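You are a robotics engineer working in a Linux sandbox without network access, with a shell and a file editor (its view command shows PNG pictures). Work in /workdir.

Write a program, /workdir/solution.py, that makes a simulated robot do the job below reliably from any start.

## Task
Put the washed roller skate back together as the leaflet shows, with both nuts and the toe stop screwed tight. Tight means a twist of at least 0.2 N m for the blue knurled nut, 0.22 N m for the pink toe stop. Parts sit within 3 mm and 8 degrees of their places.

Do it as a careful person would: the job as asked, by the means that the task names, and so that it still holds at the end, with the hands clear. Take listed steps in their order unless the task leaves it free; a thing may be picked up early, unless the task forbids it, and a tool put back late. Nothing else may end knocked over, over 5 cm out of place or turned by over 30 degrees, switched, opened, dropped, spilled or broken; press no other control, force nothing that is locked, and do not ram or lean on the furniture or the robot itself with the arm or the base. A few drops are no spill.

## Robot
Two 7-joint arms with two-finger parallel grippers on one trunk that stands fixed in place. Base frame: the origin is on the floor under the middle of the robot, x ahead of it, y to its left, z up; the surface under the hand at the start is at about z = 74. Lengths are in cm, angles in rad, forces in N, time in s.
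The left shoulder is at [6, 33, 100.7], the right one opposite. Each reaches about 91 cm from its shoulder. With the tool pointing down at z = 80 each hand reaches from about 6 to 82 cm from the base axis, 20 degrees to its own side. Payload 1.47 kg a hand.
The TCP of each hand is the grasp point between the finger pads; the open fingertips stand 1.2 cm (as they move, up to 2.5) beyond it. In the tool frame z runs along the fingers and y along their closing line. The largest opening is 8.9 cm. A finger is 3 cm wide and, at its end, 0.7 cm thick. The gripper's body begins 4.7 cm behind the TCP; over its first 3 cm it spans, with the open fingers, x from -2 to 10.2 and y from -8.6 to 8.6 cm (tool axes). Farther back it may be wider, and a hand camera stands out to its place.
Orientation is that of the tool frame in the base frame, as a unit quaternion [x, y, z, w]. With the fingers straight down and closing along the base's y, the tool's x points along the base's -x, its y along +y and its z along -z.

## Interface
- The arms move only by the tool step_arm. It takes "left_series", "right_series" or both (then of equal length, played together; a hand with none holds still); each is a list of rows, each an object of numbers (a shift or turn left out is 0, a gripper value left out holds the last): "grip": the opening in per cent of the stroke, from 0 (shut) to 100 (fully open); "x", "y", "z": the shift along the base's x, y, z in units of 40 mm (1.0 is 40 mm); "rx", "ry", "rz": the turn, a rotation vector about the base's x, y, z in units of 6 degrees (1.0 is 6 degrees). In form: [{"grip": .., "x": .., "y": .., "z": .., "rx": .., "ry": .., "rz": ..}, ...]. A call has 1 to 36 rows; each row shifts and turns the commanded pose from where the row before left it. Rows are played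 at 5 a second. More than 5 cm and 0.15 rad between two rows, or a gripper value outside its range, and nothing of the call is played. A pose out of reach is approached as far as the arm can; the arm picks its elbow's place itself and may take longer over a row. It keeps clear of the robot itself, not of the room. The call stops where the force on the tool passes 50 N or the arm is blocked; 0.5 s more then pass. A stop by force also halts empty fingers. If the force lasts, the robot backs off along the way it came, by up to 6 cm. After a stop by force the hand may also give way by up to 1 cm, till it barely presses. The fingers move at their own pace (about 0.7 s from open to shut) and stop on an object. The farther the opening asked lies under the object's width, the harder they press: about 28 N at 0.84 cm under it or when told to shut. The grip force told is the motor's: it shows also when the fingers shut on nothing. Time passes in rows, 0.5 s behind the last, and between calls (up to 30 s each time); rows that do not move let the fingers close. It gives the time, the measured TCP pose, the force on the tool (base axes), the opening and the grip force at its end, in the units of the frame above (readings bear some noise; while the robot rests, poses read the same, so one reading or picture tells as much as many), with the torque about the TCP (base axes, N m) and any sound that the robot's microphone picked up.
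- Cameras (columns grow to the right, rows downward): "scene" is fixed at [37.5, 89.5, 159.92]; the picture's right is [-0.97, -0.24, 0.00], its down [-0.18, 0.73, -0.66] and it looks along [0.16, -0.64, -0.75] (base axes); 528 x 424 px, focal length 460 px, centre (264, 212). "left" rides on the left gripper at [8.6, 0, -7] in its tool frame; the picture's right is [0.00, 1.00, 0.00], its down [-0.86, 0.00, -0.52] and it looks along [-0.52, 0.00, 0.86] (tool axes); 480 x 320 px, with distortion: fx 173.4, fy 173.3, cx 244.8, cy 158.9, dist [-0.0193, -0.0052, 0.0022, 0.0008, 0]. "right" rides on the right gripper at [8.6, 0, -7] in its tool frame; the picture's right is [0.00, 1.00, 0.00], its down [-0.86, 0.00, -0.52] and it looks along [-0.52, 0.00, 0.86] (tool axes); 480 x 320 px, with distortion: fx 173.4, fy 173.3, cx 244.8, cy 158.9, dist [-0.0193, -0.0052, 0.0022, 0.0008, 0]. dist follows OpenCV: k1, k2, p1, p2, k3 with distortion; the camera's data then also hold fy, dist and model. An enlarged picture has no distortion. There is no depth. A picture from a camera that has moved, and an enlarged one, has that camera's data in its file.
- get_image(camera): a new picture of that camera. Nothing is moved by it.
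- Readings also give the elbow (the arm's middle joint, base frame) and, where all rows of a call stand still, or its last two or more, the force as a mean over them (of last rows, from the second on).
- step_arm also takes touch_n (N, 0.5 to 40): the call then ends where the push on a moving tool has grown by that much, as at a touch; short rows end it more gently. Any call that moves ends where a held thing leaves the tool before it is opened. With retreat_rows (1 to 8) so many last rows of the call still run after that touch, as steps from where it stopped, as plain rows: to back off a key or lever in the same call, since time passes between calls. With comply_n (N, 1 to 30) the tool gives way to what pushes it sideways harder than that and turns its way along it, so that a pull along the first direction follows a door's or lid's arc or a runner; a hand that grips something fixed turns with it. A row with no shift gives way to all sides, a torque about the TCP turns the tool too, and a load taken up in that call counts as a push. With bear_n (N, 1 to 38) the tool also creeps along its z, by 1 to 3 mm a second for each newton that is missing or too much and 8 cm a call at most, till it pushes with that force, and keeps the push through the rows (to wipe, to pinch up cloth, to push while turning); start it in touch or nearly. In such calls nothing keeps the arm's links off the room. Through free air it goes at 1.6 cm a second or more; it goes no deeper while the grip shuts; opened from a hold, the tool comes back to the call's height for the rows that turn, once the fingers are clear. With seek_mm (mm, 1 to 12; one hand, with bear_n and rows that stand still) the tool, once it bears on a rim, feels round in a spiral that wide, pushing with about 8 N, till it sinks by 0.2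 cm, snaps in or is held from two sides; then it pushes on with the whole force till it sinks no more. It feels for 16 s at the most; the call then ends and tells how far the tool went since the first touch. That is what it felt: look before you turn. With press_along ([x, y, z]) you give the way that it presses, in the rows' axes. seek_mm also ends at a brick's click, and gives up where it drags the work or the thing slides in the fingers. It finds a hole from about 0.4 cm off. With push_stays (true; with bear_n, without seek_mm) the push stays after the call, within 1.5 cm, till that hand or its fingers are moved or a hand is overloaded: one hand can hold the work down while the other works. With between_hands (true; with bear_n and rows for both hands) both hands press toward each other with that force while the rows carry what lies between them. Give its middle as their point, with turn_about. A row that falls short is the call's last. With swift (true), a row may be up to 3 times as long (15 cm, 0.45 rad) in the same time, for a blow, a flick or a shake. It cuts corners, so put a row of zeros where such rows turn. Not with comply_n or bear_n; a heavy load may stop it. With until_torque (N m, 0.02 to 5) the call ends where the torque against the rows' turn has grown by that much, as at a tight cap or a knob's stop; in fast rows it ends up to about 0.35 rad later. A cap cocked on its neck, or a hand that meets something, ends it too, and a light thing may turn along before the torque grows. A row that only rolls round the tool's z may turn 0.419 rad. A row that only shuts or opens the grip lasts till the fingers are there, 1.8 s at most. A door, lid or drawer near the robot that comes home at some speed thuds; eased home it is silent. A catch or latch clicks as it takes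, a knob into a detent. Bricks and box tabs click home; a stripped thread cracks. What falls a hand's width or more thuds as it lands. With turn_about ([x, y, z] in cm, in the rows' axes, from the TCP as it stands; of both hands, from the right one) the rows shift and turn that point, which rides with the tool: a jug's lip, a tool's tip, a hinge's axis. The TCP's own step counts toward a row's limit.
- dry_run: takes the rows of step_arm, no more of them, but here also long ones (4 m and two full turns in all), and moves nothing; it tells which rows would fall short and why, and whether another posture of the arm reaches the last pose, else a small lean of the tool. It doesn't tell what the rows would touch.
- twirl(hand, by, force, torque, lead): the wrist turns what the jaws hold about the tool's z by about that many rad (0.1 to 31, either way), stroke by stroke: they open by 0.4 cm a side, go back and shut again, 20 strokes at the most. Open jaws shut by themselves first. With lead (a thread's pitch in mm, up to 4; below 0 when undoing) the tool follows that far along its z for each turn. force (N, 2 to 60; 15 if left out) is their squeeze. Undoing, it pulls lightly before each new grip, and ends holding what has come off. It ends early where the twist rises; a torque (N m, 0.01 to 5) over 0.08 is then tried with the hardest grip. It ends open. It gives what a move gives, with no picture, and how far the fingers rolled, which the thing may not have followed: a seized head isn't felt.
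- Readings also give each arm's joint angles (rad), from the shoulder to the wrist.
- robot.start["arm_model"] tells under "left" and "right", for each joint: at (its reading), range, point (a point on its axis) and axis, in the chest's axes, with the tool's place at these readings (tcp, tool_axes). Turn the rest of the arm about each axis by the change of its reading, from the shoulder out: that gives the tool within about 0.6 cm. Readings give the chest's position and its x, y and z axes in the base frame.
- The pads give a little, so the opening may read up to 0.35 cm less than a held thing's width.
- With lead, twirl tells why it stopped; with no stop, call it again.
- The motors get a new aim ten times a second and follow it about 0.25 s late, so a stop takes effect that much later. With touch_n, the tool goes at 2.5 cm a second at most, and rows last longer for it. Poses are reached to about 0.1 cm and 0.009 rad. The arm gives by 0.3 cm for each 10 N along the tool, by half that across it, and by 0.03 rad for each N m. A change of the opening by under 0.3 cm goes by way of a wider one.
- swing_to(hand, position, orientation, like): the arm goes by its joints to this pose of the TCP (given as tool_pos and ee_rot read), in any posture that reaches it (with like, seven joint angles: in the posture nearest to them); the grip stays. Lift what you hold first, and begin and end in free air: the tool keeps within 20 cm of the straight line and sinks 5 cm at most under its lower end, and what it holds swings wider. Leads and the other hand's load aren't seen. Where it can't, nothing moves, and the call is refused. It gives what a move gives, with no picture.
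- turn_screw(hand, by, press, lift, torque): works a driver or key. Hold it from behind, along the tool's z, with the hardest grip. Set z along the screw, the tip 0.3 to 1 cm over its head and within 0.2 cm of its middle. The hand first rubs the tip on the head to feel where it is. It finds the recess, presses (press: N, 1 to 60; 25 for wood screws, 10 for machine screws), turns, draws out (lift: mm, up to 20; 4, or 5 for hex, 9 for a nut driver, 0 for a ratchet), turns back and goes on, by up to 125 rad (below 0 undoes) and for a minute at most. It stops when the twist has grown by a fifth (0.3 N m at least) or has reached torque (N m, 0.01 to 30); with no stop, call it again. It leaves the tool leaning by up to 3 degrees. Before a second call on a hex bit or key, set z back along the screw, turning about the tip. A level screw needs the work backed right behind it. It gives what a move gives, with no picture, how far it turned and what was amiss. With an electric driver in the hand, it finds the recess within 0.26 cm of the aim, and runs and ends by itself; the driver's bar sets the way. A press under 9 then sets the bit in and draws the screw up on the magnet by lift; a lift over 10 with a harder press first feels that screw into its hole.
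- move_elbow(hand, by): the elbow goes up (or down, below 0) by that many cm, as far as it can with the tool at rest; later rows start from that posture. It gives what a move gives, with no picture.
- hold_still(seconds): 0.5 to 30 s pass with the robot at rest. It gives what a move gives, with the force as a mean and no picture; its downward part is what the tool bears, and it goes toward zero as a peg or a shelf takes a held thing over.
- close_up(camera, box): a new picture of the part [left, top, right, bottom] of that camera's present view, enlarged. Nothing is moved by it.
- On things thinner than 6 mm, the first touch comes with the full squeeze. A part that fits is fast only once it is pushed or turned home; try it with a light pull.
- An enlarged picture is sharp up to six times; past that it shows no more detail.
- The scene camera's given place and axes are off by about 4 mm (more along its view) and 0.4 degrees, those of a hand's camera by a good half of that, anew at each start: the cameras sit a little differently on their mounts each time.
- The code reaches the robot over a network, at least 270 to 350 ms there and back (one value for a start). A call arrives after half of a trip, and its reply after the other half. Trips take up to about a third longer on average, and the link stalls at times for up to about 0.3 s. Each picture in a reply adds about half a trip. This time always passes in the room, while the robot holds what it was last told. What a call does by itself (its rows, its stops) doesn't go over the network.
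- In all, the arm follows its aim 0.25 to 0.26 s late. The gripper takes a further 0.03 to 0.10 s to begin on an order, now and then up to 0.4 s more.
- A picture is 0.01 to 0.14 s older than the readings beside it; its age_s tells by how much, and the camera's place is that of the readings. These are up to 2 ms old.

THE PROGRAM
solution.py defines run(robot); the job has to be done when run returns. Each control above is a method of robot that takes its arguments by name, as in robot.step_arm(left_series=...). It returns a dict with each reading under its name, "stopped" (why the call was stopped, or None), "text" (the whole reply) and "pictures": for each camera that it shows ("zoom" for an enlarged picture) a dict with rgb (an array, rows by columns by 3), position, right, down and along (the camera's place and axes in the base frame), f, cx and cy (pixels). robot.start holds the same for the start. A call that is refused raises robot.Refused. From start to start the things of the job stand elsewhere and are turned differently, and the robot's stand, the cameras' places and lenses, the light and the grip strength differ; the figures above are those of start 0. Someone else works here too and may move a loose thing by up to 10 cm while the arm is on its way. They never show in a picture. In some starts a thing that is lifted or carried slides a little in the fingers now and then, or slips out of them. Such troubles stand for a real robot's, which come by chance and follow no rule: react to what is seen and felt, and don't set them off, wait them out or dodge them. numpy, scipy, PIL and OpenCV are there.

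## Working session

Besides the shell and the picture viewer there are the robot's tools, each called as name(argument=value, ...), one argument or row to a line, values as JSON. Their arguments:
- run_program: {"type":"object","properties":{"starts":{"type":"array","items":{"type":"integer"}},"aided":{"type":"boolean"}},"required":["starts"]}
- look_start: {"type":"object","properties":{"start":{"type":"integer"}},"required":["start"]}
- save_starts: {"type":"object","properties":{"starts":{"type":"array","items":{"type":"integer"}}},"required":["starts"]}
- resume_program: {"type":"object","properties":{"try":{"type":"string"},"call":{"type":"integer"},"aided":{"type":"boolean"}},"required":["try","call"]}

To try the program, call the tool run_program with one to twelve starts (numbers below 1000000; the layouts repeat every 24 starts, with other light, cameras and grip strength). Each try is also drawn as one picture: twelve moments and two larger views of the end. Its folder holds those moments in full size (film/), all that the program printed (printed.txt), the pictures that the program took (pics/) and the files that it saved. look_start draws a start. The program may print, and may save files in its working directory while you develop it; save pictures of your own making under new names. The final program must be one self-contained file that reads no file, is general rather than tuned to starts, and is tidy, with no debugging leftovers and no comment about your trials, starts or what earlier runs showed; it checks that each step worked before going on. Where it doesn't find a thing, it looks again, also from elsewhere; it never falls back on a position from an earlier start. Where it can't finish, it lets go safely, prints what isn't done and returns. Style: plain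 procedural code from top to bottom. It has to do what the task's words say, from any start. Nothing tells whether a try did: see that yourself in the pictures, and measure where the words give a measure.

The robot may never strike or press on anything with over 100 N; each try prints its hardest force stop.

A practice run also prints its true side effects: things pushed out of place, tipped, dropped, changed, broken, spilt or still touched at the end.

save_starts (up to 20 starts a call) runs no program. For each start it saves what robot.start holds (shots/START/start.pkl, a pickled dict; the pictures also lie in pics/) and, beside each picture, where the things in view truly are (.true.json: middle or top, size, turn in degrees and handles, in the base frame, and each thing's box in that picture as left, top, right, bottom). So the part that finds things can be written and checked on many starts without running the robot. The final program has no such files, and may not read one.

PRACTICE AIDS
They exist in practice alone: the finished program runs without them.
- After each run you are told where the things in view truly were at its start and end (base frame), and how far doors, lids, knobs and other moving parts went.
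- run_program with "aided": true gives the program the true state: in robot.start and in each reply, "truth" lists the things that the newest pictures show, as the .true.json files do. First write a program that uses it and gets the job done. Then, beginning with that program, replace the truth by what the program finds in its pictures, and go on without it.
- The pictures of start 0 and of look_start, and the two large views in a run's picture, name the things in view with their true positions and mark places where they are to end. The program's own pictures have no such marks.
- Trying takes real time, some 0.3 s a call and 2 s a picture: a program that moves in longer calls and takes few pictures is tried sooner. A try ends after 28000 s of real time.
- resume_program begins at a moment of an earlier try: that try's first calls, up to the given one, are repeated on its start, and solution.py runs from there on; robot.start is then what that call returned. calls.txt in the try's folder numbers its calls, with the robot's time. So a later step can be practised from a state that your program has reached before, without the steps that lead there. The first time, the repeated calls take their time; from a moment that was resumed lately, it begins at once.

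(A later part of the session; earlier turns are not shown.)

```bash
cd /workdir && cat src/30_vision.py src/40_survey.py
```

```text
# ---------------------------------------------------------------- pictures

def picture(hand, box):
    """An enlarged picture from a hand's camera, with the tool's pose that it tells."""
    data = call("close_up", camera=hand, box=[int(round(v)) for v in box])["pictures"]["zoom"]
    told = shift(*data["position"])
    told[:3, :3] = np.stack([data["right"], data["down"], data["along"]], 1)
    tool = told @ inv(CAMERA_MOUNT)
    tool[:3, :3] = spin(rotvec_of(tool))[:3, :3]
    world.bias[hand] = tool[:3, 3] - read_tool(hand)[:3, 3]
    rgb = cv2.GaussianBlur(data["rgb"] * world.tint[hand], (0, 0), 0.8)
    return SimpleNamespace(rgb=rgb, f=data["f"], middle=np.array([data["cx"], data["cy"]]) - 0.5,
                           hand=hand, tool=tool, pose=tool @ world.mount[hand],
                           width=width_of(hand))


def look(hand, point, radius):
    """A close-up that shows this much round a point."""
    lens = world.lens[hand]
    size = np.array(lens["rgb"].shape[1::-1], float)
    local = place(inv(tool_of(hand) @ world.mount[hand]), point)
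    depth = max(local[2], 1.0)
    half = np.clip(radius * lens["f"] * norm(local) / depth ** 2, size[1] / 12, size[1] / 2)
    half = half * size / size[1]
    middle = np.clip([lens["cx"], lens["cy"]] + lens["f"] * local[:2] / depth, half, size - half)
    return picture(hand, np.r_[middle - half, middle + half])


def look_round(hand):
    """The camera's whole view, as four enlarged pictures."""
    return [picture(hand, (left, top, left + 249, top + 166))
            for top in (0, 85) for left in (0, 231)]


def project(view, points):
    local = (points - view.pose[:3, 3]) @ view.pose[:3, :3]
    return view.middle + view.f * local[..., :2] / np.maximum(local[..., 2:], 0.1)


def on_level(view, pixel, z):
    """Where the ray through a pixel meets this height."""
    ray = view.pose[:3, :3] @ np.r_[(pixel - view.middle) / view.f, 1]
    return view.pose[:3, 3] + ray * (z - view.pose[2, 3]) / min(ray[2], -1e-3)


def in_frame(view, pixels, margin=1):
    size = np.array(view.rgb.shape[1::-1])
    return ((pixels >= margin) & (pixels <= size - 1 - margin)).all(-1)


def behind_gripper(view, pixels):
    across, down = np.moveaxis((pixels - view.middle) / view.f, -1, 0)
    finger = (abs(across) > view.width / 29 - 0.02) & (abs(across) < view.width / 18 + 0.3)
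    return (down > 0.5) | ((down > 0.04) & finger)


def sample(image, pixels):
    pixels = pixels.astype(np.float32)
    return cv2.remap(image, pixels[..., 0], pixels[..., 1], cv2.INTER_LINEAR,
                     borderMode=cv2.BORDER_REPLICATE)


# ---------------------------------------------------------------- fitting shapes to edges

def piece_outline(piece, eye):
    """Points and tangents of a round piece's edges as seen from eye, all in its own frame."""
    ring = circle(int(20 + 22 * piece.radius))
    profile = piece.profile
    points = profile[:, None, :1] * ring + profile[:, None, 1:] * EZ
    run = np.diff(profile, axis=0)
    normals = run[:, None, 1:] * ring - run[:, None, :1] * EZ
    facing = np.pad(((eye - points[:-1]) * normals).sum(2) > 0, ((1, 1), (0, 0)))
    seen = np.where(piece.sharp[:, None], facing[:-1] | facing[1:], facing[:-1] != facing[1:])
    seen &= profile[:, :1] > 0
    found = [points[seen]]
    tangents = [np.broadcast_to(ring[:, [1, 0, 2]] * [-1, 1, 0], points.shape)[seen]]
    for (radius, z), (wider, higher) in zip(profile, run):
        if higher < 0.25:
            continue
        cosine = (radius + wider / higher * (eye[2] - z)) / (np.hypot(*eye[:2]) + 1e-9)
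        for side in (-1, 1) if abs(cosine) < 1 else ():
            angle = heading(eye) + side * np.arccos(cosine)
            out = np.array([np.cos(angle), np.sin(angle), 0])
            along = wider * out + higher * EZ
            count = 1 + int(higher * np.hypot(*unit(eye)[:2]) / 0.2)
            found.append(radius * out + z * EZ + np.outer((np.arange(count) + 0.5) / count, along))
            tangents.append(np.tile(unit(along), (count, 1)))
    return np.vstack(found), np.vstack(tangents)


def hidden_by(piece, points, eye):
    """Which points the piece's cylinder hides from eye, all in its own frame."""
    rays = unit(eye - points)
    ends = (np.array([[piece.low + 0.04], [piece.high - 0.04]]) - points[:, 2]) / (rays[:, 2] + 1e-9)
    enter, leave = np.maximum(ends.min(0), 0), ends.max(0)
    nearest = -(points[:, :2] * rays[:, :2]).sum(1) / ((rays[:, :2] ** 2).sum(1) + 1e-9)
    closest = points[:, :2] + np.clip(nearest, enter, leave)[:, None] * rays[:, :2]
    return (leave > enter) & (norm(closest, axis=1) < piece.radius - 0.04)


def outline(kind, pose, view):
    """Points and tangents of the shape's visible edges, in the shape's frame."""
    eye = place(inv(pose), view.pose[:3, 3])
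    found, tangents = [], []
    for piece in SHAPES[kind]:
        points, along = piece_outline(piece, place(piece.back, eye))
        points, along = place(piece.pose, points), along @ piece.pose[:3, :3].T
        seen = np.ones(len(points), bool)
        for other in SHAPES[kind]:
            if other is not piece:
                seen &= ~hidden_by(other, place(other.back, points), place(other.back, eye))
        found.append(points[seen])
        tangents.append(along[seen])
    return np.vstack(found), np.vstack(tangents)


def drawn(kind, pose, view):
    """The outline's points with their pixels and their normals in the picture."""
    points, tangents = outline(kind, pose, view)
    pixels = project(view, place(pose, points))
    along = unit(project(view, place(pose, points + 0.01 * tangents)) - pixels)
    return points, pixels, along[:, ::-1] * [1, -1]


def nearest_edges(view, pixels, normals, reach):
    """How far along each normal the picture has an edge, and how clear it is (0 to 1)."""
    steps = np.arange(-reach - 1.5, reach + 1.51, 0.5)
    strip = pixels[:, None] + steps[:, None] * normals[:, None]
    aside = normals[:, None, ::-1] * [1, -1]
    one, other = sample(view.rgb, strip + aside), sample(view.rgb, strip - aside)
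    colours = (one + other) / 2
    slope = norm(colours[:, 4:] - colours[:, :-4], axis=2) / 2
    askew = norm(one - other, axis=2)[:, 3:-3] / 2
    before, peak, after = slope[:, :-2], slope[:, 1:-1], slope[:, 2:]
    contrast = np.maximum(peak - 1.5 * askew, 0) / (1.2 + 0.022 * colours[:, 3:-3].mean(2))
    merit = (peak > before) * (peak >= after) * np.sqrt(contrast)
    best = (merit * np.exp(-(steps[3:-3] / reach) ** 2)).argmax(1)
    at = np.arange(len(best)), best
    fine = 0.25 * (before[at] - after[at]) / (before[at] - 2 * peak[at] + after[at] - 1e-6)
    clear = np.clip(merit[at] ** 2 - 0.2, 0, 1) * in_frame(view, pixels, 3)
    return steps[3:-3][best] + np.clip(fine, -0.25, 0.25), clear


def support(kind, pose, views):
    """The share of the shape's outline that lies on edges of the pictures."""
    hits = []
    for view in views:
        _, pixels, normals = drawn(kind, pose, view)
        slack = 0.7 + 0.02 * view.f / norm(view.pose[:3, 3] - pose[:3, 3])
        off, clear = nearest_edges(view, pixels, normals, 2 * slack)
        hits.append((clear * np.exp(-0.5 * (off / slack) ** 2))[in_frame(view, pixels, 3)])
    hits = np.concatenate(hits)
    return hits.sum() / max(len(hits), 50 * len(views))


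def adjust(kind, scene, count, reaches):
    """Draws an outline onto the edges; scene(values) gives the pose and views for count values."""
    values = np.zeros(count)
    for reach in reaches:
        pose, views = scene(values)
        matches = []
        for view in views:
            points, pixels, normals = drawn(kind, pose, view)
            off, clear = nearest_edges(view, pixels, normals, reach)
            matches.append((points, normals, (pixels * normals).sum(1) + off, clear))

        def misses(trial):
            pose, views = scene(trial)
            return np.concatenate([(project(view, place(pose, points)) * normals).sum(1) - goal
                                   for view, (points, normals, goal, _) in zip(views, matches)])

        miss = misses(values)
        rates = np.stack([(misses(values + 1e-3 * e) - miss) / 1e-3 for e in np.eye(count)], 1)
        clear = np.concatenate([match[3] for match in matches])
        step = np.zeros(count)
        for spread in (reach, reach / 2, reach / 4, reach / 4):
            weighted = rates.T * clear / (1 + ((miss + rates @ step) / spread) ** 2)
            step = -np.linalg.solve(weighted @ rates + 30 * np.eye(count), weighted @ miss)
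        values += step
    return values


def refine(kind, pose, views, freedoms, reach=5.0):
    """The nearby pose that suits the edges best; freedoms has a row for each way it may move."""
    values = adjust(kind, lambda v: (nudged(pose, v @ freedoms), views), len(freedoms),
                    np.geomspace(max(reach, 2.5), 2.5, 4))
    return nudged(pose, values @ freedoms)


def edge_maps(view, blur):
    """For eight directions, a blurred map of the edges that run across each."""
    gx, gy = (cv2.Sobel(view.rgb, cv2.CV_32F, *order) / 8 for order in ((1, 0), (0, 1)))
    xx, xy, yy = (gx * gx).sum(2), (gx * gy).sum(2), (gy * gy).sum(2)
    slopes = [np.sqrt(abs(c * c * xx + 2 * c * s * xy + s * s * yy))
              for c, s, _ in circle(16)[:8].astype(np.float32)]
    scale = 1 / (2.4 + 0.044 * view.rgb.mean(2))
    maps = [np.clip((slopes[k] - 1.5 * slopes[k - 4]) * scale - 0.1, 0, 1) for k in range(8)]
    maps = np.array([cv2.GaussianBlur(m, (0, 0), blur) for m in maps])
    maps[:, [0, -1]] = maps[:, :, [0, -1]] = 0
    return maps


def slide(kind, poses, view, span):
    """Slides each pose across the view, by up to span, onto the edges; the best come first."""
    scale = view.f / place(inv(view.pose), poses[0][:3, 3])[2]
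    pace = max(1.5, scale * max(0.05, span / 12))
    maps = edge_maps(view, 0.6 * pace)
    reach = np.arange(-np.ceil(span * scale / pace), np.ceil(span * scale / pace) + 1) * pace
    moves = np.stack(np.meshgrid(reach, reach), -1).reshape(-1, 2)
    ranked = []
    for pose in poses:
        _, pixels, normals = drawn(kind, pose, view)
        way = np.round(heading(normals) * 8 / np.pi).astype(int) % 8
        at = np.clip(pixels + moves[:, None] + 0.5, 0, np.array(maps.shape[:0:-1]) - 1).astype(int)
        merit = maps[way, at[..., 1], at[..., 0]].mean(1)
        moved = pose.copy()
        moved[:3, 3] = on_level(view, project(view, pose[:3, 3]) + moves[merit.argmax()], pose[2, 3])
        ranked.append((merit.max(), moved))
    return [pose for _, pose in sorted(ranked, key=lambda entry: -entry[0])]
# ---------------------------------------------------------------- the table from above

MAP_STEP = 0.2
MAP = np.stack(np.meshgrid(np.arange(14, 114, MAP_STEP), np.arange(-90, 90, MAP_STEP)), -1)
WOOD = np.array([170.0, 138.0, 97.0], np.float32)
LEAFLET_SIZE, LEAFLET_LEAN = (42.0, 30.0), 0.48


def colour_masks(rgb):
    """Sorts the pixels of a white-balanced picture by colour."""
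    hue, rich, bright = cv2.split(cv2.cvtColor(rgb, cv2.COLOR_RGB2HSV))
    hue = np.where(hue > 300, hue - 360, hue)

    def hues(low, high):
        return (hue >= low) & (hue < high)

    barrel = hues(44, 58) & (rich > 0.57) & (bright > 120)
    return {"wood": hues(28.5, 48) & (rich > 0.25) & (rich < 0.58) & (bright > 60),
            "board": hues(12, 28.5) & (rich > 0.3) & (rich < 0.66) & (bright > 40),
            "pale": (rich < 0.24) & (bright > 85),
            "stop": hues(-28, -6) & (rich > 0.35) & (bright > 70),
            "cone": hues(-6, 9) & (rich > 0.45) & (bright > 70),
            "truck": hues(11, 25) & (rich > 0.58) & (rich + bright / 500 > 0.93),
            "barrel": barrel,
            "washer": hues(30, 62) & (rich > 0.58) & (bright > 60) & ~barrel,
            "nut": hues(195, 290) & (rich > 0.3) & (bright > 25),
            "cup": (bright > 0) & (bright < 68) & (bright * rich < 15)}


def plan_view(views, z):
    """The pictures of one station laid flat at this height; black where they show nothing."""
    points = np.dstack([MAP, np.full(MAP.shape[:2], z)])
    flat = np.zeros(points.shape, np.float32)
    for view in views:
        pixels = project(view, points)
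        seen = in_frame(view, pixels) & ~behind_gripper(view, pixels)
        flat[seen] = sample(view.rgb, pixels)[seen]
    return flat


def largest_patch(mask, gap):
    """The largest patch of a map, once thin bridges are cut and narrow gaps are filled."""
    mask = cv2.morphologyEx(mask.astype(np.uint8), cv2.MORPH_OPEN, np.ones((3, 3)))
    mask = cv2.morphologyEx(mask, cv2.MORPH_CLOSE, np.ones((gap, gap)))
    _, labels, stats, _ = cv2.connectedComponentsWithStats(mask)
    stats[0, cv2.CC_STAT_AREA] = 0
    return (labels == stats[:, cv2.CC_STAT_AREA].argmax()) & (mask > 0)


def best_rectangle(inner, outer, size, z):
    """Pose and merit (0 to 1) of the rectangle best lined with inner and bordered by outer."""
    def band(image, low, high):
        boxes = [[int((side + grow) / MAP_STEP) | 1 for side in size] for grow in (low, high)]
        small, large = (cv2.boxFilter(image, -1, box, normalize=False) for box in boxes)
        return (large - small) / float(np.prod(boxes[1]) - np.prod(boxes[0]))

    def at_angle(angle):
        warp = cv2.getRotationMatrix2D((inner.shape[1] / 2, inner.shape[0] / 2), angle, 1)
        warp[0, 2] += (inner.shape[0] - inner.shape[1]) / 2
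        lining, border = (cv2.warpAffine(np.float32(image), warp, (len(inner),) * 2)
                          for image in (inner, outer))
        _, merit, _, cell = cv2.minMaxLoc(band(lining, -5, 0) * band(border, 0, 4))
        x, y = MAP[0, 0] + MAP_STEP * cv2.invertAffineTransform(warp) @ [*cell, 1]
        return merit, angle, shift(x, y, z) @ spin(np.radians(angle) * EZ)

    rough = max(at_angle(angle)[:2] for angle in range(0, 180, 5))[1]
    finer = [at_angle(rough + quarter + change)
             for quarter in (0, 90) for change in np.arange(-3, 3.1, 0.5)]
    merit, _, pose = max(finer, key=lambda entry: entry[0])
    return pose, merit


def shares(stations, z):
    """For each colour, a map of the share of stations that see it at this height."""
    flats = [plan_view(views, z) for views in stations]
    count = np.maximum(1, np.sum([flat.any(2) for flat in flats], 0))
    masks = [colour_masks(flat) for flat in flats]
    return {key: np.sum([mask[key] for mask in masks], 0) / count for key in masks[0]}


def inside(item, points, margin=0.0):
    """Which points lie over a block, or within margin of it."""
    local = (points[..., :2] - item.pose[:2, 3]) @ item.pose[:2, :2]
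    return (abs(local) < item.half[:2] + margin).all(-1)


def find_leaflet(bare):
    """The leaflet as a slanted block, from where its lower edge ends the bare table."""
    patch = largest_patch((bare < 0.3) & inside(world.table, MAP, -3)
                          & (MAP[..., 0] > world.skate[0, 3] + 12), 1)
    rows = np.flatnonzero(patch.any(1))
    front = MAP[rows, patch[rows].argmax(1)]
    best, foot = 60, None
    for back in circle(720)[np.arange(-90, 91), :2] if len(front) else ():
        depth = front @ back
        votes = np.exp(-((depth - depth[:, None]) / 0.3) ** 2).sum(1)
        if votes.max() > best:
            best, edge = votes.max(), front[abs(depth - depth[votes.argmax()]) < 1.2]
            foot = shift(*(edge[0] + edge[-1]) / 2, TABLE_Z) @ spin(heading(back) * EZ)
            foot = foot @ shift(depth[votes.argmax()] - foot[:2, 3] @ back)
    if foot is None:
        return None
    return block(foot @ spin(LEAFLET_LEAN * EY) @ shift(1.9, 0, LEAFLET_SIZE[1] / 2),
                 (2, LEAFLET_SIZE[0] / 2 + 0.3, LEAFLET_SIZE[1] / 2))


def find_furniture(stations):
    """Finds the table, the skate (roughly), the two boards and the leaflet; says if it did."""
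    low, high = shares(stations, (TABLE_Z + BOARD_Z) / 2), shares(stations, SEAT_Z - 1.4)
    world.table = block(best_rectangle(low["wood"], 1 - low["wood"], (128, 81), TABLE_Z)[0],
                        (64, 40.5, 0))
    world.skate, merit = best_rectangle(high["pale"] ** 2 * inside(world.table, MAP, -18),
                                        high["wood"] + high["board"], (26, 8.5), SEAT_Z)
    level = shares(stations, BOARD_Z)
    dark, merits, world.boards = level["board"], [merit], []
    for size in ((24.8, 23), (20, 17)):
        pose, merit = best_rectangle(dark, level["wood"], size, BOARD_Z - 0.5)
        world.boards.append(block(pose, (size[0] / 2, size[1] / 2, 0.5)))
        dark = dark * ~inside(world.boards[-1], MAP, 1)
        merits.append(merit)
    world.leaflet = find_leaflet(low["wood"] + low["board"])
    return min(merits) > 0.15 and world.leaflet is not None


def camera_pose(point, distance, yaw, slant=0.0):
    """The tool's pose that points its camera at a point; at no slant the camera looks down."""
    return (shift(*point) @ spin(yaw * EZ) @ spin(slant * EY) @ shift(z=distance)
            @ spin(-0.5437 * EY) @ FINGERS_DOWN @ shift(*-CAMERA_MOUNT[:3, 3]))


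def park(hand):
    side = -mirror(hand)
    goal = shift(19, 62 * side, 112) @ spin(1.15 * side * EZ) @ FINGERS_DOWN
    if norm(tool_of(hand)[:3, 3] - goal[:3, 3]) > 3:
        travel(hand, goal)


def other(hand):
    return HANDS[hand == "left"]


def balance_colours(hand):
    """Takes the camera's colour cast from the table's wood."""
    flat = plan_view([picture(hand, (0, 0, 480, 320))], TABLE_Z)
    wood = flat.any(2) & (abs(MAP - [55, 0]) < [25, 45]).all(2)
    world.tint[hand] = world.tint[hand] * WOOD / np.median(flat[wood], 0)


def tour(spots):
    """Takes the whole view from above each spot, with the camera of the nearer hand."""
    stations = []
    for x, y in spots:
        hand = HANDS[int(y < 0)]
        park(other(hand))
        travel(hand, camera_pose((x, y, TABLE_Z), 46, 0), 0)
        if (world.tint[hand] == 1).all():
            balance_colours(hand)
        stations.append(look_round(hand))
    return stations


def fit_skate(views, skate, mount):
    """The skate's pose and the camera's place on the hand that suit these views best."""
    def varied(values):
        moved = mount @ shift(*values[:3]) @ spin(values[3:6] / 10)
        return nudged(skate, np.r_[values[6:8], 0, 0, 0, values[8] / 10]), moved

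    def scene(values):
        pose, moved = varied(values)
        for view in views:
            view.pose = view.tool @ moved
        return pose, views

    values = adjust("skate", scene, 9, [24, 18, 14, 10, 8, 6, 4, 3, 3])
    scene(values)
    return varied(values)


def calibrate(hand):
    """Looks at the skate from all round, to learn its pose and where the camera truly sits."""
    park(other(hand))
    towards = unit(world.skate[:3, 3] - shoulder(hand))
    middle = world.skate[:3, 3] - 4 * towards * [1, 1, 0]
    travel(hand, camera_pose(middle, 26, heading(towards)), STROKE)
    view = look(hand, world.skate[:3, 3], 13)
    guesses = [world.skate @ spin((half + change) * EZ) @ shift(-1.5)
               for half in (0, np.pi) for change in np.linspace(-0.18, 0.18, 19)]
    level = np.eye(6)[[0, 1, 5]] * [[1], [1], [0.1]]
    skate = max((refine("skate", pose, [view], level) for pose in slide("skate", guesses, view, 2.5)[:4]),
                key=lambda pose: support("skate", pose, [view]))
    views = []
    for yaw, x, y in ((-2.1, -4, 0), (-0.7, 11, 0), (0.7, -3, 0), (2.1, 9, 0), (0, 3, -5)):
        point = place(skate, [x, 0, 12]) + y * towards
        tool = shift(*point) @ spin((heading(towards) + yaw) * EZ) @ FINGERS_DOWN
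        travel(hand, overhead(hand, tool, 0))
        views += [look(hand, place(skate, [x, 0, 1.5]), 4.5) for x in (-6.5, 6.5, 11)]
    skate, mount = fit_skate(views + [view], skate, world.mount[hand])
    note("calibrated", hand, skate[:2, 3], support("skate", skate, views))
    if support("skate", skate, views) < 0.45:
        return False
    world.skate = world.skate_for[hand] = skate
    world.mount[hand] = mount
    return True
```

```bash
cd /workdir && cat src/50_parts.py
```

```text
# ---------------------------------------------------------------- what is in the way

def blocks_of(kind, pose, margin=0.0):
    found = [block(pose @ piece.pose @ shift(z=(piece.low + piece.high) / 2),
                   margin + np.array([piece.radius, piece.radius, (piece.high - piece.low) / 2]), True)
             for piece in SHAPES[kind]]
    if kind == "truck":
        found.append(block(pose @ shift(0.7, 0, -0.8), margin + np.array([1.7, 2.6, 1.3])))
    return found


def skate_blocks():
    """The skate on its stand, with what has been put on it."""
    boxes = [((2.0, 0, -1.2), (12.2, 2.0, 0.3)), ((-1.5, 0, -7.6), (5.5, 3.5, 6.4)),
             ((-11, 0, -11), (1.0, 0.8, 3.0)), ((0, 0, -14.5), (10.05, 5.05, 0.5))]
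    drums = [((-7, 0, -6.7), (3.7, 3.7, 5.5)), ((6.7, 0, -4.7), (4.8, 4.8, 3.5)),
             ((10.3, 0, -4.2), (3.7, 3.7, 3.0))]
    drums += [((x, y, -13.8), (0.65, 0.65, 0.2)) for x in (-8.7, 8.7) for y in (-3.65, 3.65)]
    found = blocks_of("skate", world.skate)[:5]
    drums += [((x, 0, -0.5), (1.3, 1.3, 0.45)) for x in (KINGPIN_X, -KINGPIN_X, STUD_X)]
    found += [block(world.skate @ shift(*middle), half) for middle, half in boxes]
    found += [block(world.skate @ shift(*middle), half, True) for middle, half in drums]
    return found + [item for part in world.mounted for item in blocks_of(part.kind, part.pose)]


def pegs():
    """The tops of the parts board's pegs."""
    return [world.boards[0].pose @ shift(x, y, 0.5 + PEG_Z - BOARD_Z)
            for x, y in product((-9.3, -3.1, 3.1, 9.3), (-7.6, 0, 7.6))]


def furniture():
    if not world.skate_for:
        return [block(shift(62, 0, 84), (18, 60, 10))]
    found = skate_blocks() + [world.leaflet]
    found += [block(item.pose, item.half + [0.2, 0.2, 0]) for item in world.boards]
    found += [block(peg @ shift(z=-0.5), (0.5, 0.5, 0.35), True) for peg in pegs()]
    return found + [block(world.boards[1].pose @ shift(x, 0, 1.6), (1.3, 1.3, 1.1), True)
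                    for x in (-2.5, 2.5)]


def obstacles(but=None):
    found = furniture()
    for part in world.parts:
        if part is not but and (part.exact or part.weight > 0.2):
            found += blocks_of(part.kind, part.pose, 0 if part.exact else 0.5)
    return found


def in_sight(eyes, point, blocks):
    """By how much the line from each eye to a point passes the blocks."""
    rays = unit(eyes - point)
    return gaps(point + np.arange(3.0, 30)[:, None] * rays[:, None], 0, blocks)


def viewpoints(hand, point, count=2):
    """Tool poses above the skate's height that show a point well, each from another side."""
    ahead = heading(point - shoulder(hand))
    spots = np.vstack([circle(16) * radius for radius in (4, 9, 14, 20, 27, 35)]) + point
    tools = np.array([camera_pose((x, y, SEAT_Z + 22), 0, ahead) for x, y, _ in spots])
    cameras = tools @ CAMERA_MOUNT
    reached = solve_arm(hand, tools)[1]
    tall = furniture()
    local = place(inv(cameras), point[None])[:, 0]
    merit = np.minimum(in_sight(cameras[:, :3, 3], point, tall), 2.0) - 0.06 * norm(local, axis=1)
    merit -= 5 * (local[:, 1] > 0.4 * local[:, 2]) + 5 * (local[:, 1] < -0.8 * local[:, 2])
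    merit -= 5 * ((local[:, 1] > -0.02 * local[:, 2]) & (abs(local[:, 0]) > 0.2 * local[:, 2]))
    merit[~reached | (hand_gaps(tools, hand_balls(STROKE), tall) < 2)] = -np.inf
    rays, chosen = unit(cameras[:, :3, 3] - point), []
    for _ in range(count):
        if merit.max() > -6:
            chosen.append(tools[merit.argmax()])
            merit = merit - 6 * np.maximum(0, 0.6 - norm(rays - rays[merit.argmax()], axis=1))
    return chosen


def nearer_hand(point):
    return min(HANDS, key=lambda hand: norm(point - shoulder(hand)))


# ---------------------------------------------------------------- finding the parts

SMALL_PARTS = ("stop", "cone", "nut", "barrel", "washer", "cup")
KINDS = SMALL_PARTS + ("truck",)
REVERSIBLE = ("washer", "barrel")
ALL_WAYS = np.diag([1, 1, 1, 0.5, 0.5, 0.5])


def radius_of(kind):
    return SHAPES[kind][0].radius


def half_height(kind):
    return SHAPES[kind][0].high


def corners(item, margin=0.0):
    rim = circle(12) if item.round else np.array([[1, 1, 0], [1, -1, 0], [-1, -1, 0], [-1, 1, 0]])
    return place(item.pose, np.vstack([rim + EZ, rim - EZ]) * (item.half + margin))


def sighting(kind, pose, weight):
    """Something that may be a part, with a weight for how likely that is."""
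    return SimpleNamespace(kind=kind, pose=pose, weight=weight, exact=False,
                           failures=0, doubted=None, glimpses=[])


def uncovered(views, z, blocks):
    """The plan view of a station, less what these blocks cover."""
    flat, eye = plan_view(views, z), views[0].pose[:3, 3]
    for item in blocks:
        rays = corners(item, 0.15) - eye
        shadow = eye + rays * (z - eye[2]) / np.minimum(rays[:, 2:], -1)
        cells = np.int32(np.round((shadow[:, :2] - MAP[0, 0]) / MAP_STEP))
        cv2.fillConvexPoly(flat, cv2.convexHull(cells), (0, 0, 0))
    return flat


def open_ground(views, z):
    flat = uncovered(views, z, skate_blocks() + [world.leaflet])
    return flat * inside(world.table, MAP, -1.5)[..., None]


def wheel_pairs(orange, z):
    """The trucks that would explain a map of orange."""
    found, orange = [], np.float32(orange[::2, ::2])
    grid = 2 * (MAP[:45, :45] - MAP[22, 22])
    for _ in range(2):
        best = 0.3, None
        for yaw in np.arange(0, np.pi, np.pi / 24):
            x, y = np.moveaxis(abs(grid @ spin(yaw * EZ)[:2, :2]), -1, 0)
            wheels = (x < 2.5) & (abs(y - WHEEL_Y) < 1.5)
            between = (x < 2.5) & (y < 2)
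            kernel = np.float32(wheels / wheels.sum() - 0.5 * between / between.sum())
            one = kernel * (grid @ spin(yaw * EZ)[:2, 1] > 0)
            merit = 2 * np.minimum(cv2.filter2D(orange, -1, one), cv2.filter2D(orange, -1, kernel - one))
            _, top, _, (column, line_) = cv2.minMaxLoc(cv2.GaussianBlur(merit, (0, 0), 1))
            if top > best[0]:
                best = top, shift(*MAP[2 * line_, 2 * column], z) @ spin(yaw * EZ)
        if best[1] is not None:
            found.append(sighting("truck", best[1], 1.0))
            orange = orange * ~inside(block(best[1], (3.2, 7.3, 0)), MAP[::2, ::2])
    return found


def patches(flat, z, eye):
    """What has the colour and about the size of a small part in a plan view."""
    masks, found = colour_masks(flat), []
    clutter = flat.any(2) & ~masks["wood"] & ~masks["board"]
    for kind in SMALL_PARTS:
        mask = cv2.medianBlur(np.uint8(masks[kind]), 3)
        _, labels, stats, _ = cv2.connectedComponentsWithStats(mask)
        for label, (_, _, wide, high, area) in enumerate(stats):
            share = area * MAP_STEP ** 2 / (np.pi * radius_of(kind) ** 2)
            if share < 0.25 or max(wide, high) * MAP_STEP > 2 * radius_of(kind) + 3.5:
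                continue
            patch = np.uint8(labels == label)
            rim = cv2.dilate(patch, np.ones((7, 7))) > cv2.dilate(patch, np.ones((3, 3)))
            pose = shift(*MAP[patch > 0].mean(0), z)
            steep = unit(eye - pose[:3, 3])[2]
            alone = 1 - clutter[rim].mean() * (kind == "cup")
            found.append(sighting(kind, pose, (min(share, 1.0) * steep * alone ** 2) ** 2))
    return found


def sightings(stations):
    """The rough places of all that may be a part on the table."""
    found, orange, seen = [], 0.0, 0.0
    for views in stations:
        found += patches(open_ground(views, BOARD_Z + 0.3), BOARD_Z + 0.3, views[0].pose[:3, 3])
        flat = open_ground(views, TABLE_Z + 3.5)
        steep = flat.any(2) / (400 + ((MAP - views[0].pose[:2, 3]) ** 2).sum(2)) ** 2
        orange, seen = orange + steep * colour_masks(flat)["truck"], seen + steep
    merged = wheel_pairs(orange / (seen + 1e-12), TABLE_Z + 3.5)
    hangers = [block(truck.pose, (3.2, 7.5, 0)) for truck in merged]
    for part in sorted(found, key=lambda part: (part.kind == "cup", -part.weight)):
        if part.kind == "cup" and any(inside(hanger, part.pose[:3, 3]) for hanger in hangers):
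            part.weight /= 5
        same = [known for known in merged if alike(known, part, 2.3)]
        if same:
            same[0].weight += part.weight
        elif all(apart(known.pose, part.pose) > radius_of(known.kind) + 0.4 for known in merged):
            merged.append(part)
    return [part for part in merged if part.weight > 0.08]


def strays(view):
    """The rough places of all that may be a loose part on top of the skate."""
    small, trucks = [], []
    for part in world.mounted:
        (trucks if part.kind == "truck" else small).extend(blocks_of(part.kind, part.pose))
    sole = block(world.skate @ shift(1.5), (13, 4.5, 0))
    low = uncovered([view], SEAT_Z, small) * inside(sole, MAP)[..., None]
    high = colour_masks(uncovered([view], SEAT_Z + 3, trucks))["truck"] * inside(sole, MAP, 6)
    found = patches(low, SEAT_Z, view.pose[:3, 3]) + wheel_pairs(high, SEAT_Z + 3)
    return [part for part in found if missing(part.kind) or wanted(part) and part.weight > 0.3]


def apart(one, another):
    return norm(one[:2, 3] - another[:2, 3])


def lookalikes(kind):
    """From afar, a washer in glare looks like a yellow cushion."""
    return REVERSIBLE if kind in REVERSIBLE else (kind,)


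def alike(one, another, distance):
    return (one.kind in lookalikes(another.kind) and apart(one.pose, another.pose) < distance
            and abs(one.pose[2, 3] - another.pose[2, 3]) < 6)


def blob_middle(kind, point, views):
    """Where the rays through the middles of a part's colour patches meet."""
    matrix, vector = 0.001 * np.eye(3), 0.001 * point
    colours = ("stop", "cone") if kind == "stop" else lookalikes(kind)  # pink is red in the shade
    for view in views:
        masks = colour_masks(view.rgb)
        mask = np.uint8(np.any([masks[key] for key in colours], 0))
        mask = cv2.morphologyEx(mask, cv2.MORPH_OPEN, np.ones((5, 5)))
        edges = cv2.findContours(mask, cv2.RETR_EXTERNAL, cv2.CHAIN_APPROX_SIMPLE)[0]
        scale = view.f / place(inv(view.pose), point)[2]
        middles = [np.array([m["m10"], m["m01"]]) / m["m00"]
                   for m in (cv2.moments(cv2.convexHull(edge)) for edge in edges)
                   if 0.5 < m["m00"] / (np.pi * (scale * radius_of(kind)) ** 2) < 4]
        middles = [m for m in middles if norm(m - project(view, point)) < 2.5 * scale]
        if middles:
            middle = min(middles, key=lambda m: norm(m - project(view, point)))
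            ray = unit(on_level(view, middle, TABLE_Z) - view.pose[:3, 3])
            across = np.eye(3) - np.outer(ray, ray)
            matrix, vector = matrix + across, vector + across @ view.pose[:3, 3]
    return np.linalg.solve(matrix, vector)


def best_fit(kind, guesses, views, freedoms, reach):
    """Refines each guess; gives the best pose and its support. reach is in cm."""
    scale = np.mean([view.f / norm(view.pose[:3, 3] - guesses[0][:3, 3]) for view in views])
    poses = [refine(kind, guess, views, freedoms, reach * scale) for guess in guesses]
    poses = sorted(poses, key=lambda pose: -support(kind, pose, views))[:3]
    poses = [refine(kind, pose, views, freedoms, reach * scale / 2) for pose in poses]
    return max(((pose, support(kind, pose, views)) for pose in poses), key=lambda entry: entry[1])


def lowest_point(kind, pose):
    points = np.vstack([place(pose @ piece.pose, radius * circle(36) + z * EZ)
                        for piece in SHAPES[kind] for radius, z in piece.profile])
    return points[points[:, 2].argmin()]


def levels_under(point):
    """The heights of what may bear a part that lies at this point."""
    raised = world.boards + [block(world.skate, (10, 5, 0))]
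    levels = [BOARD_Z] * any(inside(item, point, 0.7) for item in raised)
    levels += [TABLE_Z] * (not any(inside(item, point, -0.7) for item in raised))
    return levels


def on_peg(pose):
    return any(apart(peg, pose) < 0.8 for peg in pegs()) and pose[2, 3] < PEG_Z + 2


def grounded(kind, pose, view):
    """The pose moved along the line of sight till the part rests on what is under it."""
    low = lowest_point(kind, pose)
    if abs(pose[2, 2]) < 0.99:
        levels = levels_under(low)
    else:
        levels = levels_under(pose[:3, 3]) + [PEG_Z] * int(on_peg(pose))
    change = min((level - low[2] for level in levels), key=abs)
    if abs(change) > (0.35 if abs(pose[2, 2]) < 0.99 else 0.6):
        return pose
    middle = on_level(view, project(view, pose[:3, 3]), pose[2, 3] + change)
    return shift(*middle - pose[:3, 3]) @ pose


def free_fit(kind, rough, views):
    """The best pose of a small part that may be turned any way, and its support."""
    axes = [EZ, -EZ]
    for tilt, count in ((0.6, 6), (1.1, 9), (1.6, 12), (2.1, 9), (2.6, 5)):
        axes += list(np.sin(tilt) * circle(count) + np.cos(tilt) * EZ)
    middle = blob_middle(kind, rough[:3, 3], views)
    lying = max(levels_under(middle)) + radius_of(kind) if middle[2] < SEAT_Z - 4 else middle[2]
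    lying = np.mean([on_level(view, project(view, middle), lying) for view in views], 0)
    best = []
    for start in [middle, lying, *lying + 0.4 * circle(4)]:
        guesses = [shift(*start) @ tipped(axis) for axis in axes]
        pose, _ = best_fit(kind, guesses, views, ALL_WAYS, 0.35)
        flips = [pose @ shift(z=z) @ spin(np.pi * EX) for z in (-0.25, 0, 0.25)]
        pose, merit = best_fit(kind, [pose] + flips + best, views, ALL_WAYS, 0.2)
        best = [pose]
        if merit > 0.72 or colour_share(kind, pose, views) < 0.15:
            break
    return pose @ spin(np.pi * EX) if kind in REVERSIBLE and pose[2, 2] < 0 else pose, merit


def locate(kind, rough, views):
    """The pose of a part that lies anyhow near a rough place, and its support."""
    if kind == "truck":
        axle, _ = best_fit("wheels", [nudged(rough, np.r_[0, 0, z, roll * rough[:3, 0]])
                                      for z in (-0.4, 0.6) for roll in (-0.2, 0, 0.2)],
                           views, ALL_WAYS, 1.0)
        return best_fit(kind, [axle @ spin(pitch * EY) @ spin(half * EZ) for half in (0, np.pi)
                               for pitch in np.arange(14) * np.pi / 7], views, ALL_WAYS, 0.5)
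    pose, merit = free_fit(kind, rough, views)
    fits = [(merit - (abs(pose[2, 2]) > 0.985), merit, pose)]
    stands = [shift(*on_level(views[0], project(views[0], pose[:3, 3]), z + half_height(kind)))
              for z in (TABLE_Z, BOARD_Z, PEG_Z)] + [shift(*pose[:3, 3])]
    for up, bonus in ((EZ, 0.11), (-EZ, 0.08))[:1 if kind in REVERSIBLE else 2]:
        guesses = [stand @ tipped(up) for stand in stands]
        pose, merit = best_fit(kind, guesses, views, ALL_WAYS[:3], 0.2)
        fits.append((merit + bonus, merit, pose))
    _, merit, pose = max(fits, key=lambda fit: fit[0])
    return grounded(kind, pose, views[0]), merit


def colour_share(kind, pose, views):
    """How much of what lies within a small part's outline has the part's colour."""
    hits = []
    for view in views:
        area = np.zeros(view.rgb.shape[:2], np.uint8)
        cv2.fillConvexPoly(area, cv2.convexHull(np.int32(drawn(kind, pose, view)[1])), 1)
        hits.append((colour_masks(view.rgb)[kind] * area).sum() / max(1, area.sum()))
    return np.mean(hits)


def missing(kind):
    """Whether fewer parts of a kind are known than are still needed."""
    known = [part for part in world.parts if part.kind == kind and part.exact and part.failures < 5]
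    return len(open_places(places_of(kind))) > len(known)


def wanted(part):
    return any(missing(kind) for kind in lookalikes(part.kind))


def identify(part, views):
    """Settles what a sighting is and just how it lies; says if it is a part at all."""
    fits = []
    for kind in lookalikes(part.kind):
        pose, merit = locate(kind, part.pose, views)
        colour = colour_share(kind, pose, views)
        note("  identify", kind, part.weight, pose[:3, 3], round(np.degrees(tilt_of(pose))), merit, colour)
        if merit + 0.3 * colour > 0.6 and apart(pose, part.pose) < 3.5 and pose[2, 3] > TABLE_Z:
            expected = missing(kind) + 2 * (kind == "washer" and on_peg(pose))
            fits.append((merit + 0.3 * colour + 0.08 * expected, kind, pose))
    if fits:
        _, part.kind, part.pose = max(fits, key=lambda fit: fit[0])
        part.exact = True
        for view in views: view.marks = [(part.kind, part.pose)]
    return bool(fits)


def forget(part):
    world.parts = [known for known in world.parts if known is not part]


def remember(found):
    """Adds the sightings that are new; gives them."""
    new = [part for part in found
           if not any(alike(known, part, size_of(part.kind) / 2) for known in world.parts)]
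    world.parts += new
    return new


def size_of(kind):
    return 9.0 if kind == "truck" else radius_of(kind) + 1.8


def well_shown(part, views):
    point = part.pose[:3, 3]
    eyes = np.array([view.pose[:3, 3] for view in views])
    return in_sight(eyes, point, furniture()).min() > 0.7 and all(
        in_frame(view, project(view, point), 40) and not behind_gripper(view, project(view, point))
        for view in views)


def is_double(part):
    """Whether a part is one that is already known."""
    return (any(known is not part and known.exact and alike(known, part, 1.0) for known in world.parts)
            or any(norm((known.pose - part.pose)[:3, 3]) < 0.55 for known in world.mounted))


def inspect(spot):
    """Looks closely, from two sides, at the doubtful parts round a spot."""
    point = spot[:3, 3].copy()
    hand, views, fresh = nearer_hand(point), {}, []
    park(other(hand))
    near = [part for part in world.parts
            if not part.exact and apart(part.pose, spot) < 7 + size_of(part.kind)]
    for count, tool in enumerate(viewpoints(hand, point)):
        travel(hand, tool, STROKE)
        if count == 0 or not near:
            view = look(hand, point, 16)
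            fresh = sightings([[view]]) + (strays(view) if point[2] > SEAT_Z - 3 else [])
            near += remember(fresh)
        for part in near:
            views.setdefault(id(part), []).append(look(hand, part.pose[:3, 3], size_of(part.kind)))
    note("inspect", point, hand, len(near))
    for part in near:
        pair = views.get(id(part), [])
        if norm(part.pose[:3, 3] - point) < 0.1 or len(pair) > 1 and well_shown(part, pair):
            if not pair or not identify(part, pair + part.glimpses) or is_double(part):
                forget(part)
    remember([part for part in fresh if all(apart(part.pose, old.pose) > 1 for old in near)])
```

```bash
cd /workdir && cat src/60_plan.py
```

```text
# ---------------------------------------------------------------- planning grips

# Where a part is gripped, in its own frame, and how far the fingertips may go past that point.
HOLDS = {"washer": (0.0, (0.25, 0.1)), "barrel": (0.0, (0.35, 0.0)),
         "cone": (0.0, (0.3, 0.15, 0.0)), "cup": (0.55, (0.4, 0.15)),
         "nut": (0.45, (0.6, 0.2)), "stop": (0.9, (1.0, 0.4))}
WHEEL_WIDTH = 2.92
THREADED = ("nut", "stop")
HOVER = 3.5
# From roomy to cramped: spare, back and dodge as in rate_tools, a turn between TURNS, and a cost.
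APPROACHES = [(1.3, HOVER, 0.0, 0.0, 0.0), (1.3, HOVER, 4.5, 0.0, 0.3), (0.7, HOVER, 0.0, 0.13, 1.0),
              (0.7, HOVER, 2.0, 0.065, 1.0), (0.7, 9.0, 2.0, 0.0, 1.3), (0.45, HOVER, 4.5, 0.195, 1.8)]
TURNS = np.array([spin(k * np.pi / 12 * EZ) for k in range(24)])


def grip_width(kind):
    return WHEEL_WIDTH if kind == "truck" else 2 * radius_of(kind)


def cross_width(kind):
    """The width for a crosswise grip, which serves only to move a part into the open."""
    return 2 * WHEEL_RADIUS if kind == "truck" else SHAPES[kind][0].high - SHAPES[kind][-1].low


def small_grips(kind, width):
    """The ways to hold a small part: the tool's pose on it, the tool's lean, and a merit."""
    (height, bites), found = HOLDS[kind], []
    # A leaning hand gets at a flat washer only with the very corners of its fingers.
    asides = [0, -0.45, 0.45, -0.9, 0.9, -1.2, 1.2] + [-1.46, 1.46] * (kind == "washer")
    for lean, bite, aside in product(np.radians(range(-180, 180, 10)), bites, asides):
        tool = spin(lean * EY) @ FINGERS_DOWN @ shift(aside, 0, bite - fingertip(width))
        merit = 2 * (bite - bites[0]) - 0.7 * (bite == 0) - 0.3 * abs(aside) - (abs(aside) > 1)
        if width == grip_width(kind):
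            found.append((shift(z=height * (abs(lean) < 1.5)) @ tool, lean, merit - abs(lean)))
        elif lean == 0:
            found += [(spin(np.pi / 2 * EY) @ spin(quarter * EZ) @ tool, np.pi / 2, merit)
                      for quarter in (-np.pi / 2, np.pi / 2)]
    return found


def truck_grips(width):
    """The same for a truck. It is held by a wheel's faces or, just to move it, by its tread."""
    found, tip = [], fingertip(width)
    for wheel, half in product((-WHEEL_Y, WHEEL_Y), (0, np.pi)):
        base = shift(y=wheel) @ spin(half * EZ)
        if width == WHEEL_WIDTH:
            for lean, aside in product(np.radians(range(-180, 180, 5)), (-1.0, 0, 1.0)):
                tool = base @ spin(lean * EY) @ FINGERS_DOWN @ shift(aside, 0, -tip - 0.85)
                found.append((tool, lean, 0.3 * half - 0.6 * abs(lean) - 0.8 * abs(aside)))
            continue
        for roll, lean in np.radians(list(product(range(-180, 180, 15), range(-50, 51, 10)))):
            tool = (base @ spin(roll * EY) @ spin(np.pi / 2 * EZ) @ spin(lean * EY) @ FINGERS_DOWN
                    @ shift(z=1.3 - tip))
            found.append((tool, np.pi / 2, -0.6 * abs(lean) - 0.2 * abs(roll)))
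    body = hand_balls(width + 1.3)
    room = hand_gaps(shift(z=200) @ np.array([grip[0] for grip in found]), body[body[:, 3] > 1],
                     blocks_of("truck", shift(z=200)))
    return [grip for grip, gap in zip(found, room) if gap > 0.2]


def awkwardness(joints):
    """A cost for a stretched elbow, a straight wrist and a hand that is rolled far round."""
    elbow, wrist, roll = joints[:, 3], joints[:, 5], abs(joints[:, 6])
    return (2 * np.maximum(0, 0.9 - elbow) + np.clip(3 * (0.35 - wrist), 0, 1)
            + 0.05 * roll + np.maximum(0, roll - 2.4))


def rate_tools(hand, tools, width, spare, blocks, lift, back=0.0, dodge=0.0):
    """A merit for each tool pose by the room round it; -inf where it is blocked or out of reach.

    The fingers open by spare. The hand comes down past the skate, dodging it by so much,
    then straight down by lift, and then along its fingers by back.
    """
    balls = np.vstack([hand_balls(width + spare), hand_balls(width + 0.3)[12:]])
    body = balls[balls[:, 3] > 1]
    merit = np.zeros(len(tools))
    wrists = tools[:, :3, 3] - WRIST * tools[:, :3, 2]
    alive = np.flatnonzero((norm(wrists - shoulder(hand), axis=1) < 73) & (tools[:, 2, 2] < -0.49))
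    near = [item for item in blocks
            if norm(tools[:, :3, 3] - item.pose[:3, 3], axis=1).min() < 2 * norm(item.half) + 14]
    alive = alive[hand_gaps(tools[alive], balls, []) > 0.06]
    alive = alive[hand_gaps(tools[alive], body[:12], near) > 0.4]
    alive = alive[hand_gaps(tools[alive], balls, near) > 0.06]
    merit[alive] += 2 * np.minimum(hand_gaps(shift(z=0.6) @ tools[alive], balls, near), 0.6)
    least = np.full(len(tools), 2.0)
    for up, out in [(0, 0), (0, back / 2)] + [(z, back) for z in (0, 2, 4, 7, 10, 14)]:
        passing = ascent(tools[:, :3, 3].mean(0), up, dodge) @ tools[alive] @ shift(z=-out)
        least[alive] = np.minimum(least[alive], hand_gaps(passing, body, near))
        alive = alive[(least[alive] > 0.4) & (hand_gaps(passing, balls, near) > 0.06)]
    if len(alive):
        joints, reached = solve_arm(hand, tools[alive], rounds=14)
        reached &= solve_arm(hand, shift(z=lift) @ tools[alive] @ shift(z=-back), joints, 5)[1]
        room = gaps(*arm_balls(hand, joints), blocks)
        merit[alive] += 0.4 * least[alive] + 0.3 * np.minimum(room, 2.5) - awkwardness(joints)
        alive = alive[reached & (room > 0.5)]
    for failed in world.setbacks[hand]:
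        merit -= 1.5 * np.exp(-(((tools - failed) * [1, 1, 1, 0.2]) ** 2).sum((1, 2)))
    return np.where(np.isin(np.arange(len(tools)), alive), merit, -np.inf)


def same_poses(kind, pose):
    """The poses that make no difference to a part."""
    return pose[None] if kind == "truck" else pose @ TURNS


def best_tools(hand, poses, bonus, held, *room):
    """For each grip, the best tool pose and its merit over several poses of the part."""
    tools = poses @ inv(held)[:, None]
    merit = bonus + rate_tools(hand, tools.reshape(-1, 4, 4), *room).reshape(tools.shape[:2])
    best = np.arange(len(held)), merit.argmax(1)
    return tools[best], merit[best]


def rise_for(kind, goal):
    """How far above its place on the skate a part is when it first meets its pin or socket."""
    if kind == "cup":
        return half_height(kind) - goal[2, 3]
    top = STUD_TOP if goal[0, 3] == STUD_X else KINGPIN_TOP
    return top - goal[2, 3] + (0.6 - RING_TOP[2] if kind == "truck" else half_height(kind))


def ways_to_take(part, width, blocks):
    """The grips that a hand can get on a part."""
    kind, ways = part.kind, []
    if kind == "truck":
        poses, found = part.pose[None], truck_grips(width)
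    else:
        tilt, axes = tilt_of(part.pose), [part.pose[:3, 2]]
        if kind in REVERSIBLE and tilt > 1.2:
            axes.append(-axes[0])
        poses = shift(*part.pose[:3, 3]) @ np.vstack(
            [tipped(axis) @ spin(heading(axis) * EZ) @ TURNS for axis in axes])
        found = [grip for grip in small_grips(kind, width) if abs(abs(grip[1]) - tilt) < 1.1]
    for hand in HANDS if found else ():
        grips, leans, merits = map(np.array, zip(*found))
        for spare, back, dodge, twist, cost in APPROACHES:
            turned = poses @ spin(twist * (kind != "truck") * EZ)
            tools, merit = best_tools(hand, turned, merits[:, None] - cost, inv(grips),
                                      width, spare, blocks, 1.0, back, dodge)
            ways += [SimpleNamespace(hand=hand, kind=kind, width=width, spare=spare, back=back,
                                     tool=tools[k], held=inv(grips[k]), lean=leans[k],
                                     merit=merit[k])
                     for k in np.flatnonzero(np.isfinite(merit))]
            if merit.max() > 2.2 - 2 * cost:
                break
    return ways


def plans_for(ways, hand, ends, goal, bonus, lift, blocks):
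    """Extends those of a hand's grips that can bring the part to one of these poses."""
    ways = [way for way in ways if way.hand == hand]
    if not ways:
        return []
    tools, merits = best_tools(hand, ends, bonus, np.array([way.held for way in ways]),
                               ways[0].width, 0.7, blocks, lift)
    return [SimpleNamespace(**{**vars(way), "goal": goal, "end": tool @ way.held,
                               "merit": way.merit + merit})
            for way, tool, merit in zip(ways, tools, merits) if np.isfinite(merit)]


def best_plan(plans):
    return max(plans, key=lambda plan: plan.merit, default=None)


def free_spots(part):
    """Roomy places on the table from which a hand that reaches the part's place can take it."""
    spots = np.array(list(product(range(34, 70, 2), range(-44, 45, 2), [TABLE_Z + 4])))
    spots = spots[inside(world.table, spots, -9)]
    room = np.full(len(spots), 4 + 1.3 * size_of(part.kind))
    for item in obstacles(part):
        hull = cv2.convexHull(np.float32(corners(item)[:, :2]))
        margin = 6.0 if corners(item)[:, 2].max() > TABLE_Z + 9 else 0.0
        room = np.minimum(room, [-cv2.pointPolygonTest(hull, (x, y), True) - margin
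                                 for x, y, _ in spots])
    takers = {nearer_hand((world.skate @ goal)[:3, 3]) for goal in open_places(places_of(part.kind))}
    strain = {hand: np.maximum(0, abs(norm((spots - shoulder(hand))[:, :2], axis=1) - 52) - 8)
              for hand in HANDS}
    merit = room - 0.4 * np.min([strain[hand] for hand in takers or HANDS], 0)
    merit -= 0.4 * strain[nearer_hand(part.pose[:3, 3])] + 0.2 * np.maximum(0, 42 - spots[:, 0])
    merit -= 0.01 * norm(spots - part.pose[:3, 3], axis=1)
    chosen = []
    for _ in range(3):
        chosen.append(spots[merit.argmax(), :2])
        merit[norm(spots[:, :2] - chosen[-1], axis=1) < 8] -= 3
    return chosen


def resting(kind, turn, spot):
    """The pose in which a part that is turned like this touches the table at a spot."""
    return shift(*spot, TABLE_Z - lowest_point(kind, turn)[2]) @ turn


def rest_tilts(part):
    """The tilts at which a part may be set down, from the best to the worst, with their merits."""
    if part.kind == "truck":
        return [(-0.34, 0.0), (1.2, -6.0), (-2.0, -9.0), (2.2, -12.0), (-2.8, -15.0)]
    steady = {"cup": [0], "nut": [0, 0.2], "stop": [0, 0.2]}.get(part.kind, [0, 0.3, 0.6])
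    tilts = [(tilt, -2.5 * tilt) for tilt in steady]
    tilts += [({"cone": 1.83, "stop": 1.49}.get(part.kind, 1.57), -9.0), (np.pi, -18.0)]
    return [(sign * tilt, merit) for tilt, merit in tilts if tilt < tilt_of(part.pose) + 0.8
            for sign in ((1, -1) if 0 < tilt < np.pi else (1,))]


def rest_poses(kind, tilt, spot, blocks):
    """The poses in which a part may be set down at a spot, and a merit for each."""
    poses = shift(*spot) @ TURNS @ resting(kind, spin(tilt * EY), (0, 0))
    rim = place(poses, np.vstack([corners(item) for item in blocks_of(kind, np.eye(4))]))
    rim[..., 2] = TABLE_Z + 0.5
    # On its side, a part is easiest to take with its top toward the robot.
    away = (1 + poses[:, 0, 2]) * (abs(tilt) > 1)
    return poses, -2.5 * away - 4 * (gaps(rim, 0, blocks) < 0.45)


def plan_rest(part, ways):
    """The best way to set a part down in the open, or None."""
    blocks, plans = obstacles(part), []
    spots = free_spots(part) if ways else ()
    for (tilt, merit), spot, drop in product(rest_tilts(part), spots, (0.0, 0.4)):
        merit -= 3 * drop + 2 * (spot is not spots[0])
        if not plans or best_plan(plans).merit < best_plan(ways).merit + merit + 2.7:
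            ends, bonus = rest_poses(part.kind, tilt, spot, blocks)
            for hand in HANDS:
                plans += plans_for(ways, hand, shift(z=drop) @ ends, None, merit + bonus, 3, blocks)
    return best_plan(plans)


def plan_move(part, goals):
    """How to take a part: to one of these places if that can be done in one go, else to a rest."""
    kind, blocks, plans = part.kind, obstacles(part), []
    ways = ways_to_take(part, grip_width(kind), blocks)
    upright = [way for way in ways if abs(way.lean) < 0.6]
    for hand, goal in product(HANDS, goals):
        ends = same_poses(kind, world.skate_for[hand] @ goal)
        plans += plans_for(upright, hand, ends, goal, 0.0, rise_for(kind, goal) + 1.0, blocks)
    return (best_plan(plans) or plan_rest(part, ways)
            or plan_rest(part, ways_to_take(part, cross_width(kind), blocks)))
```

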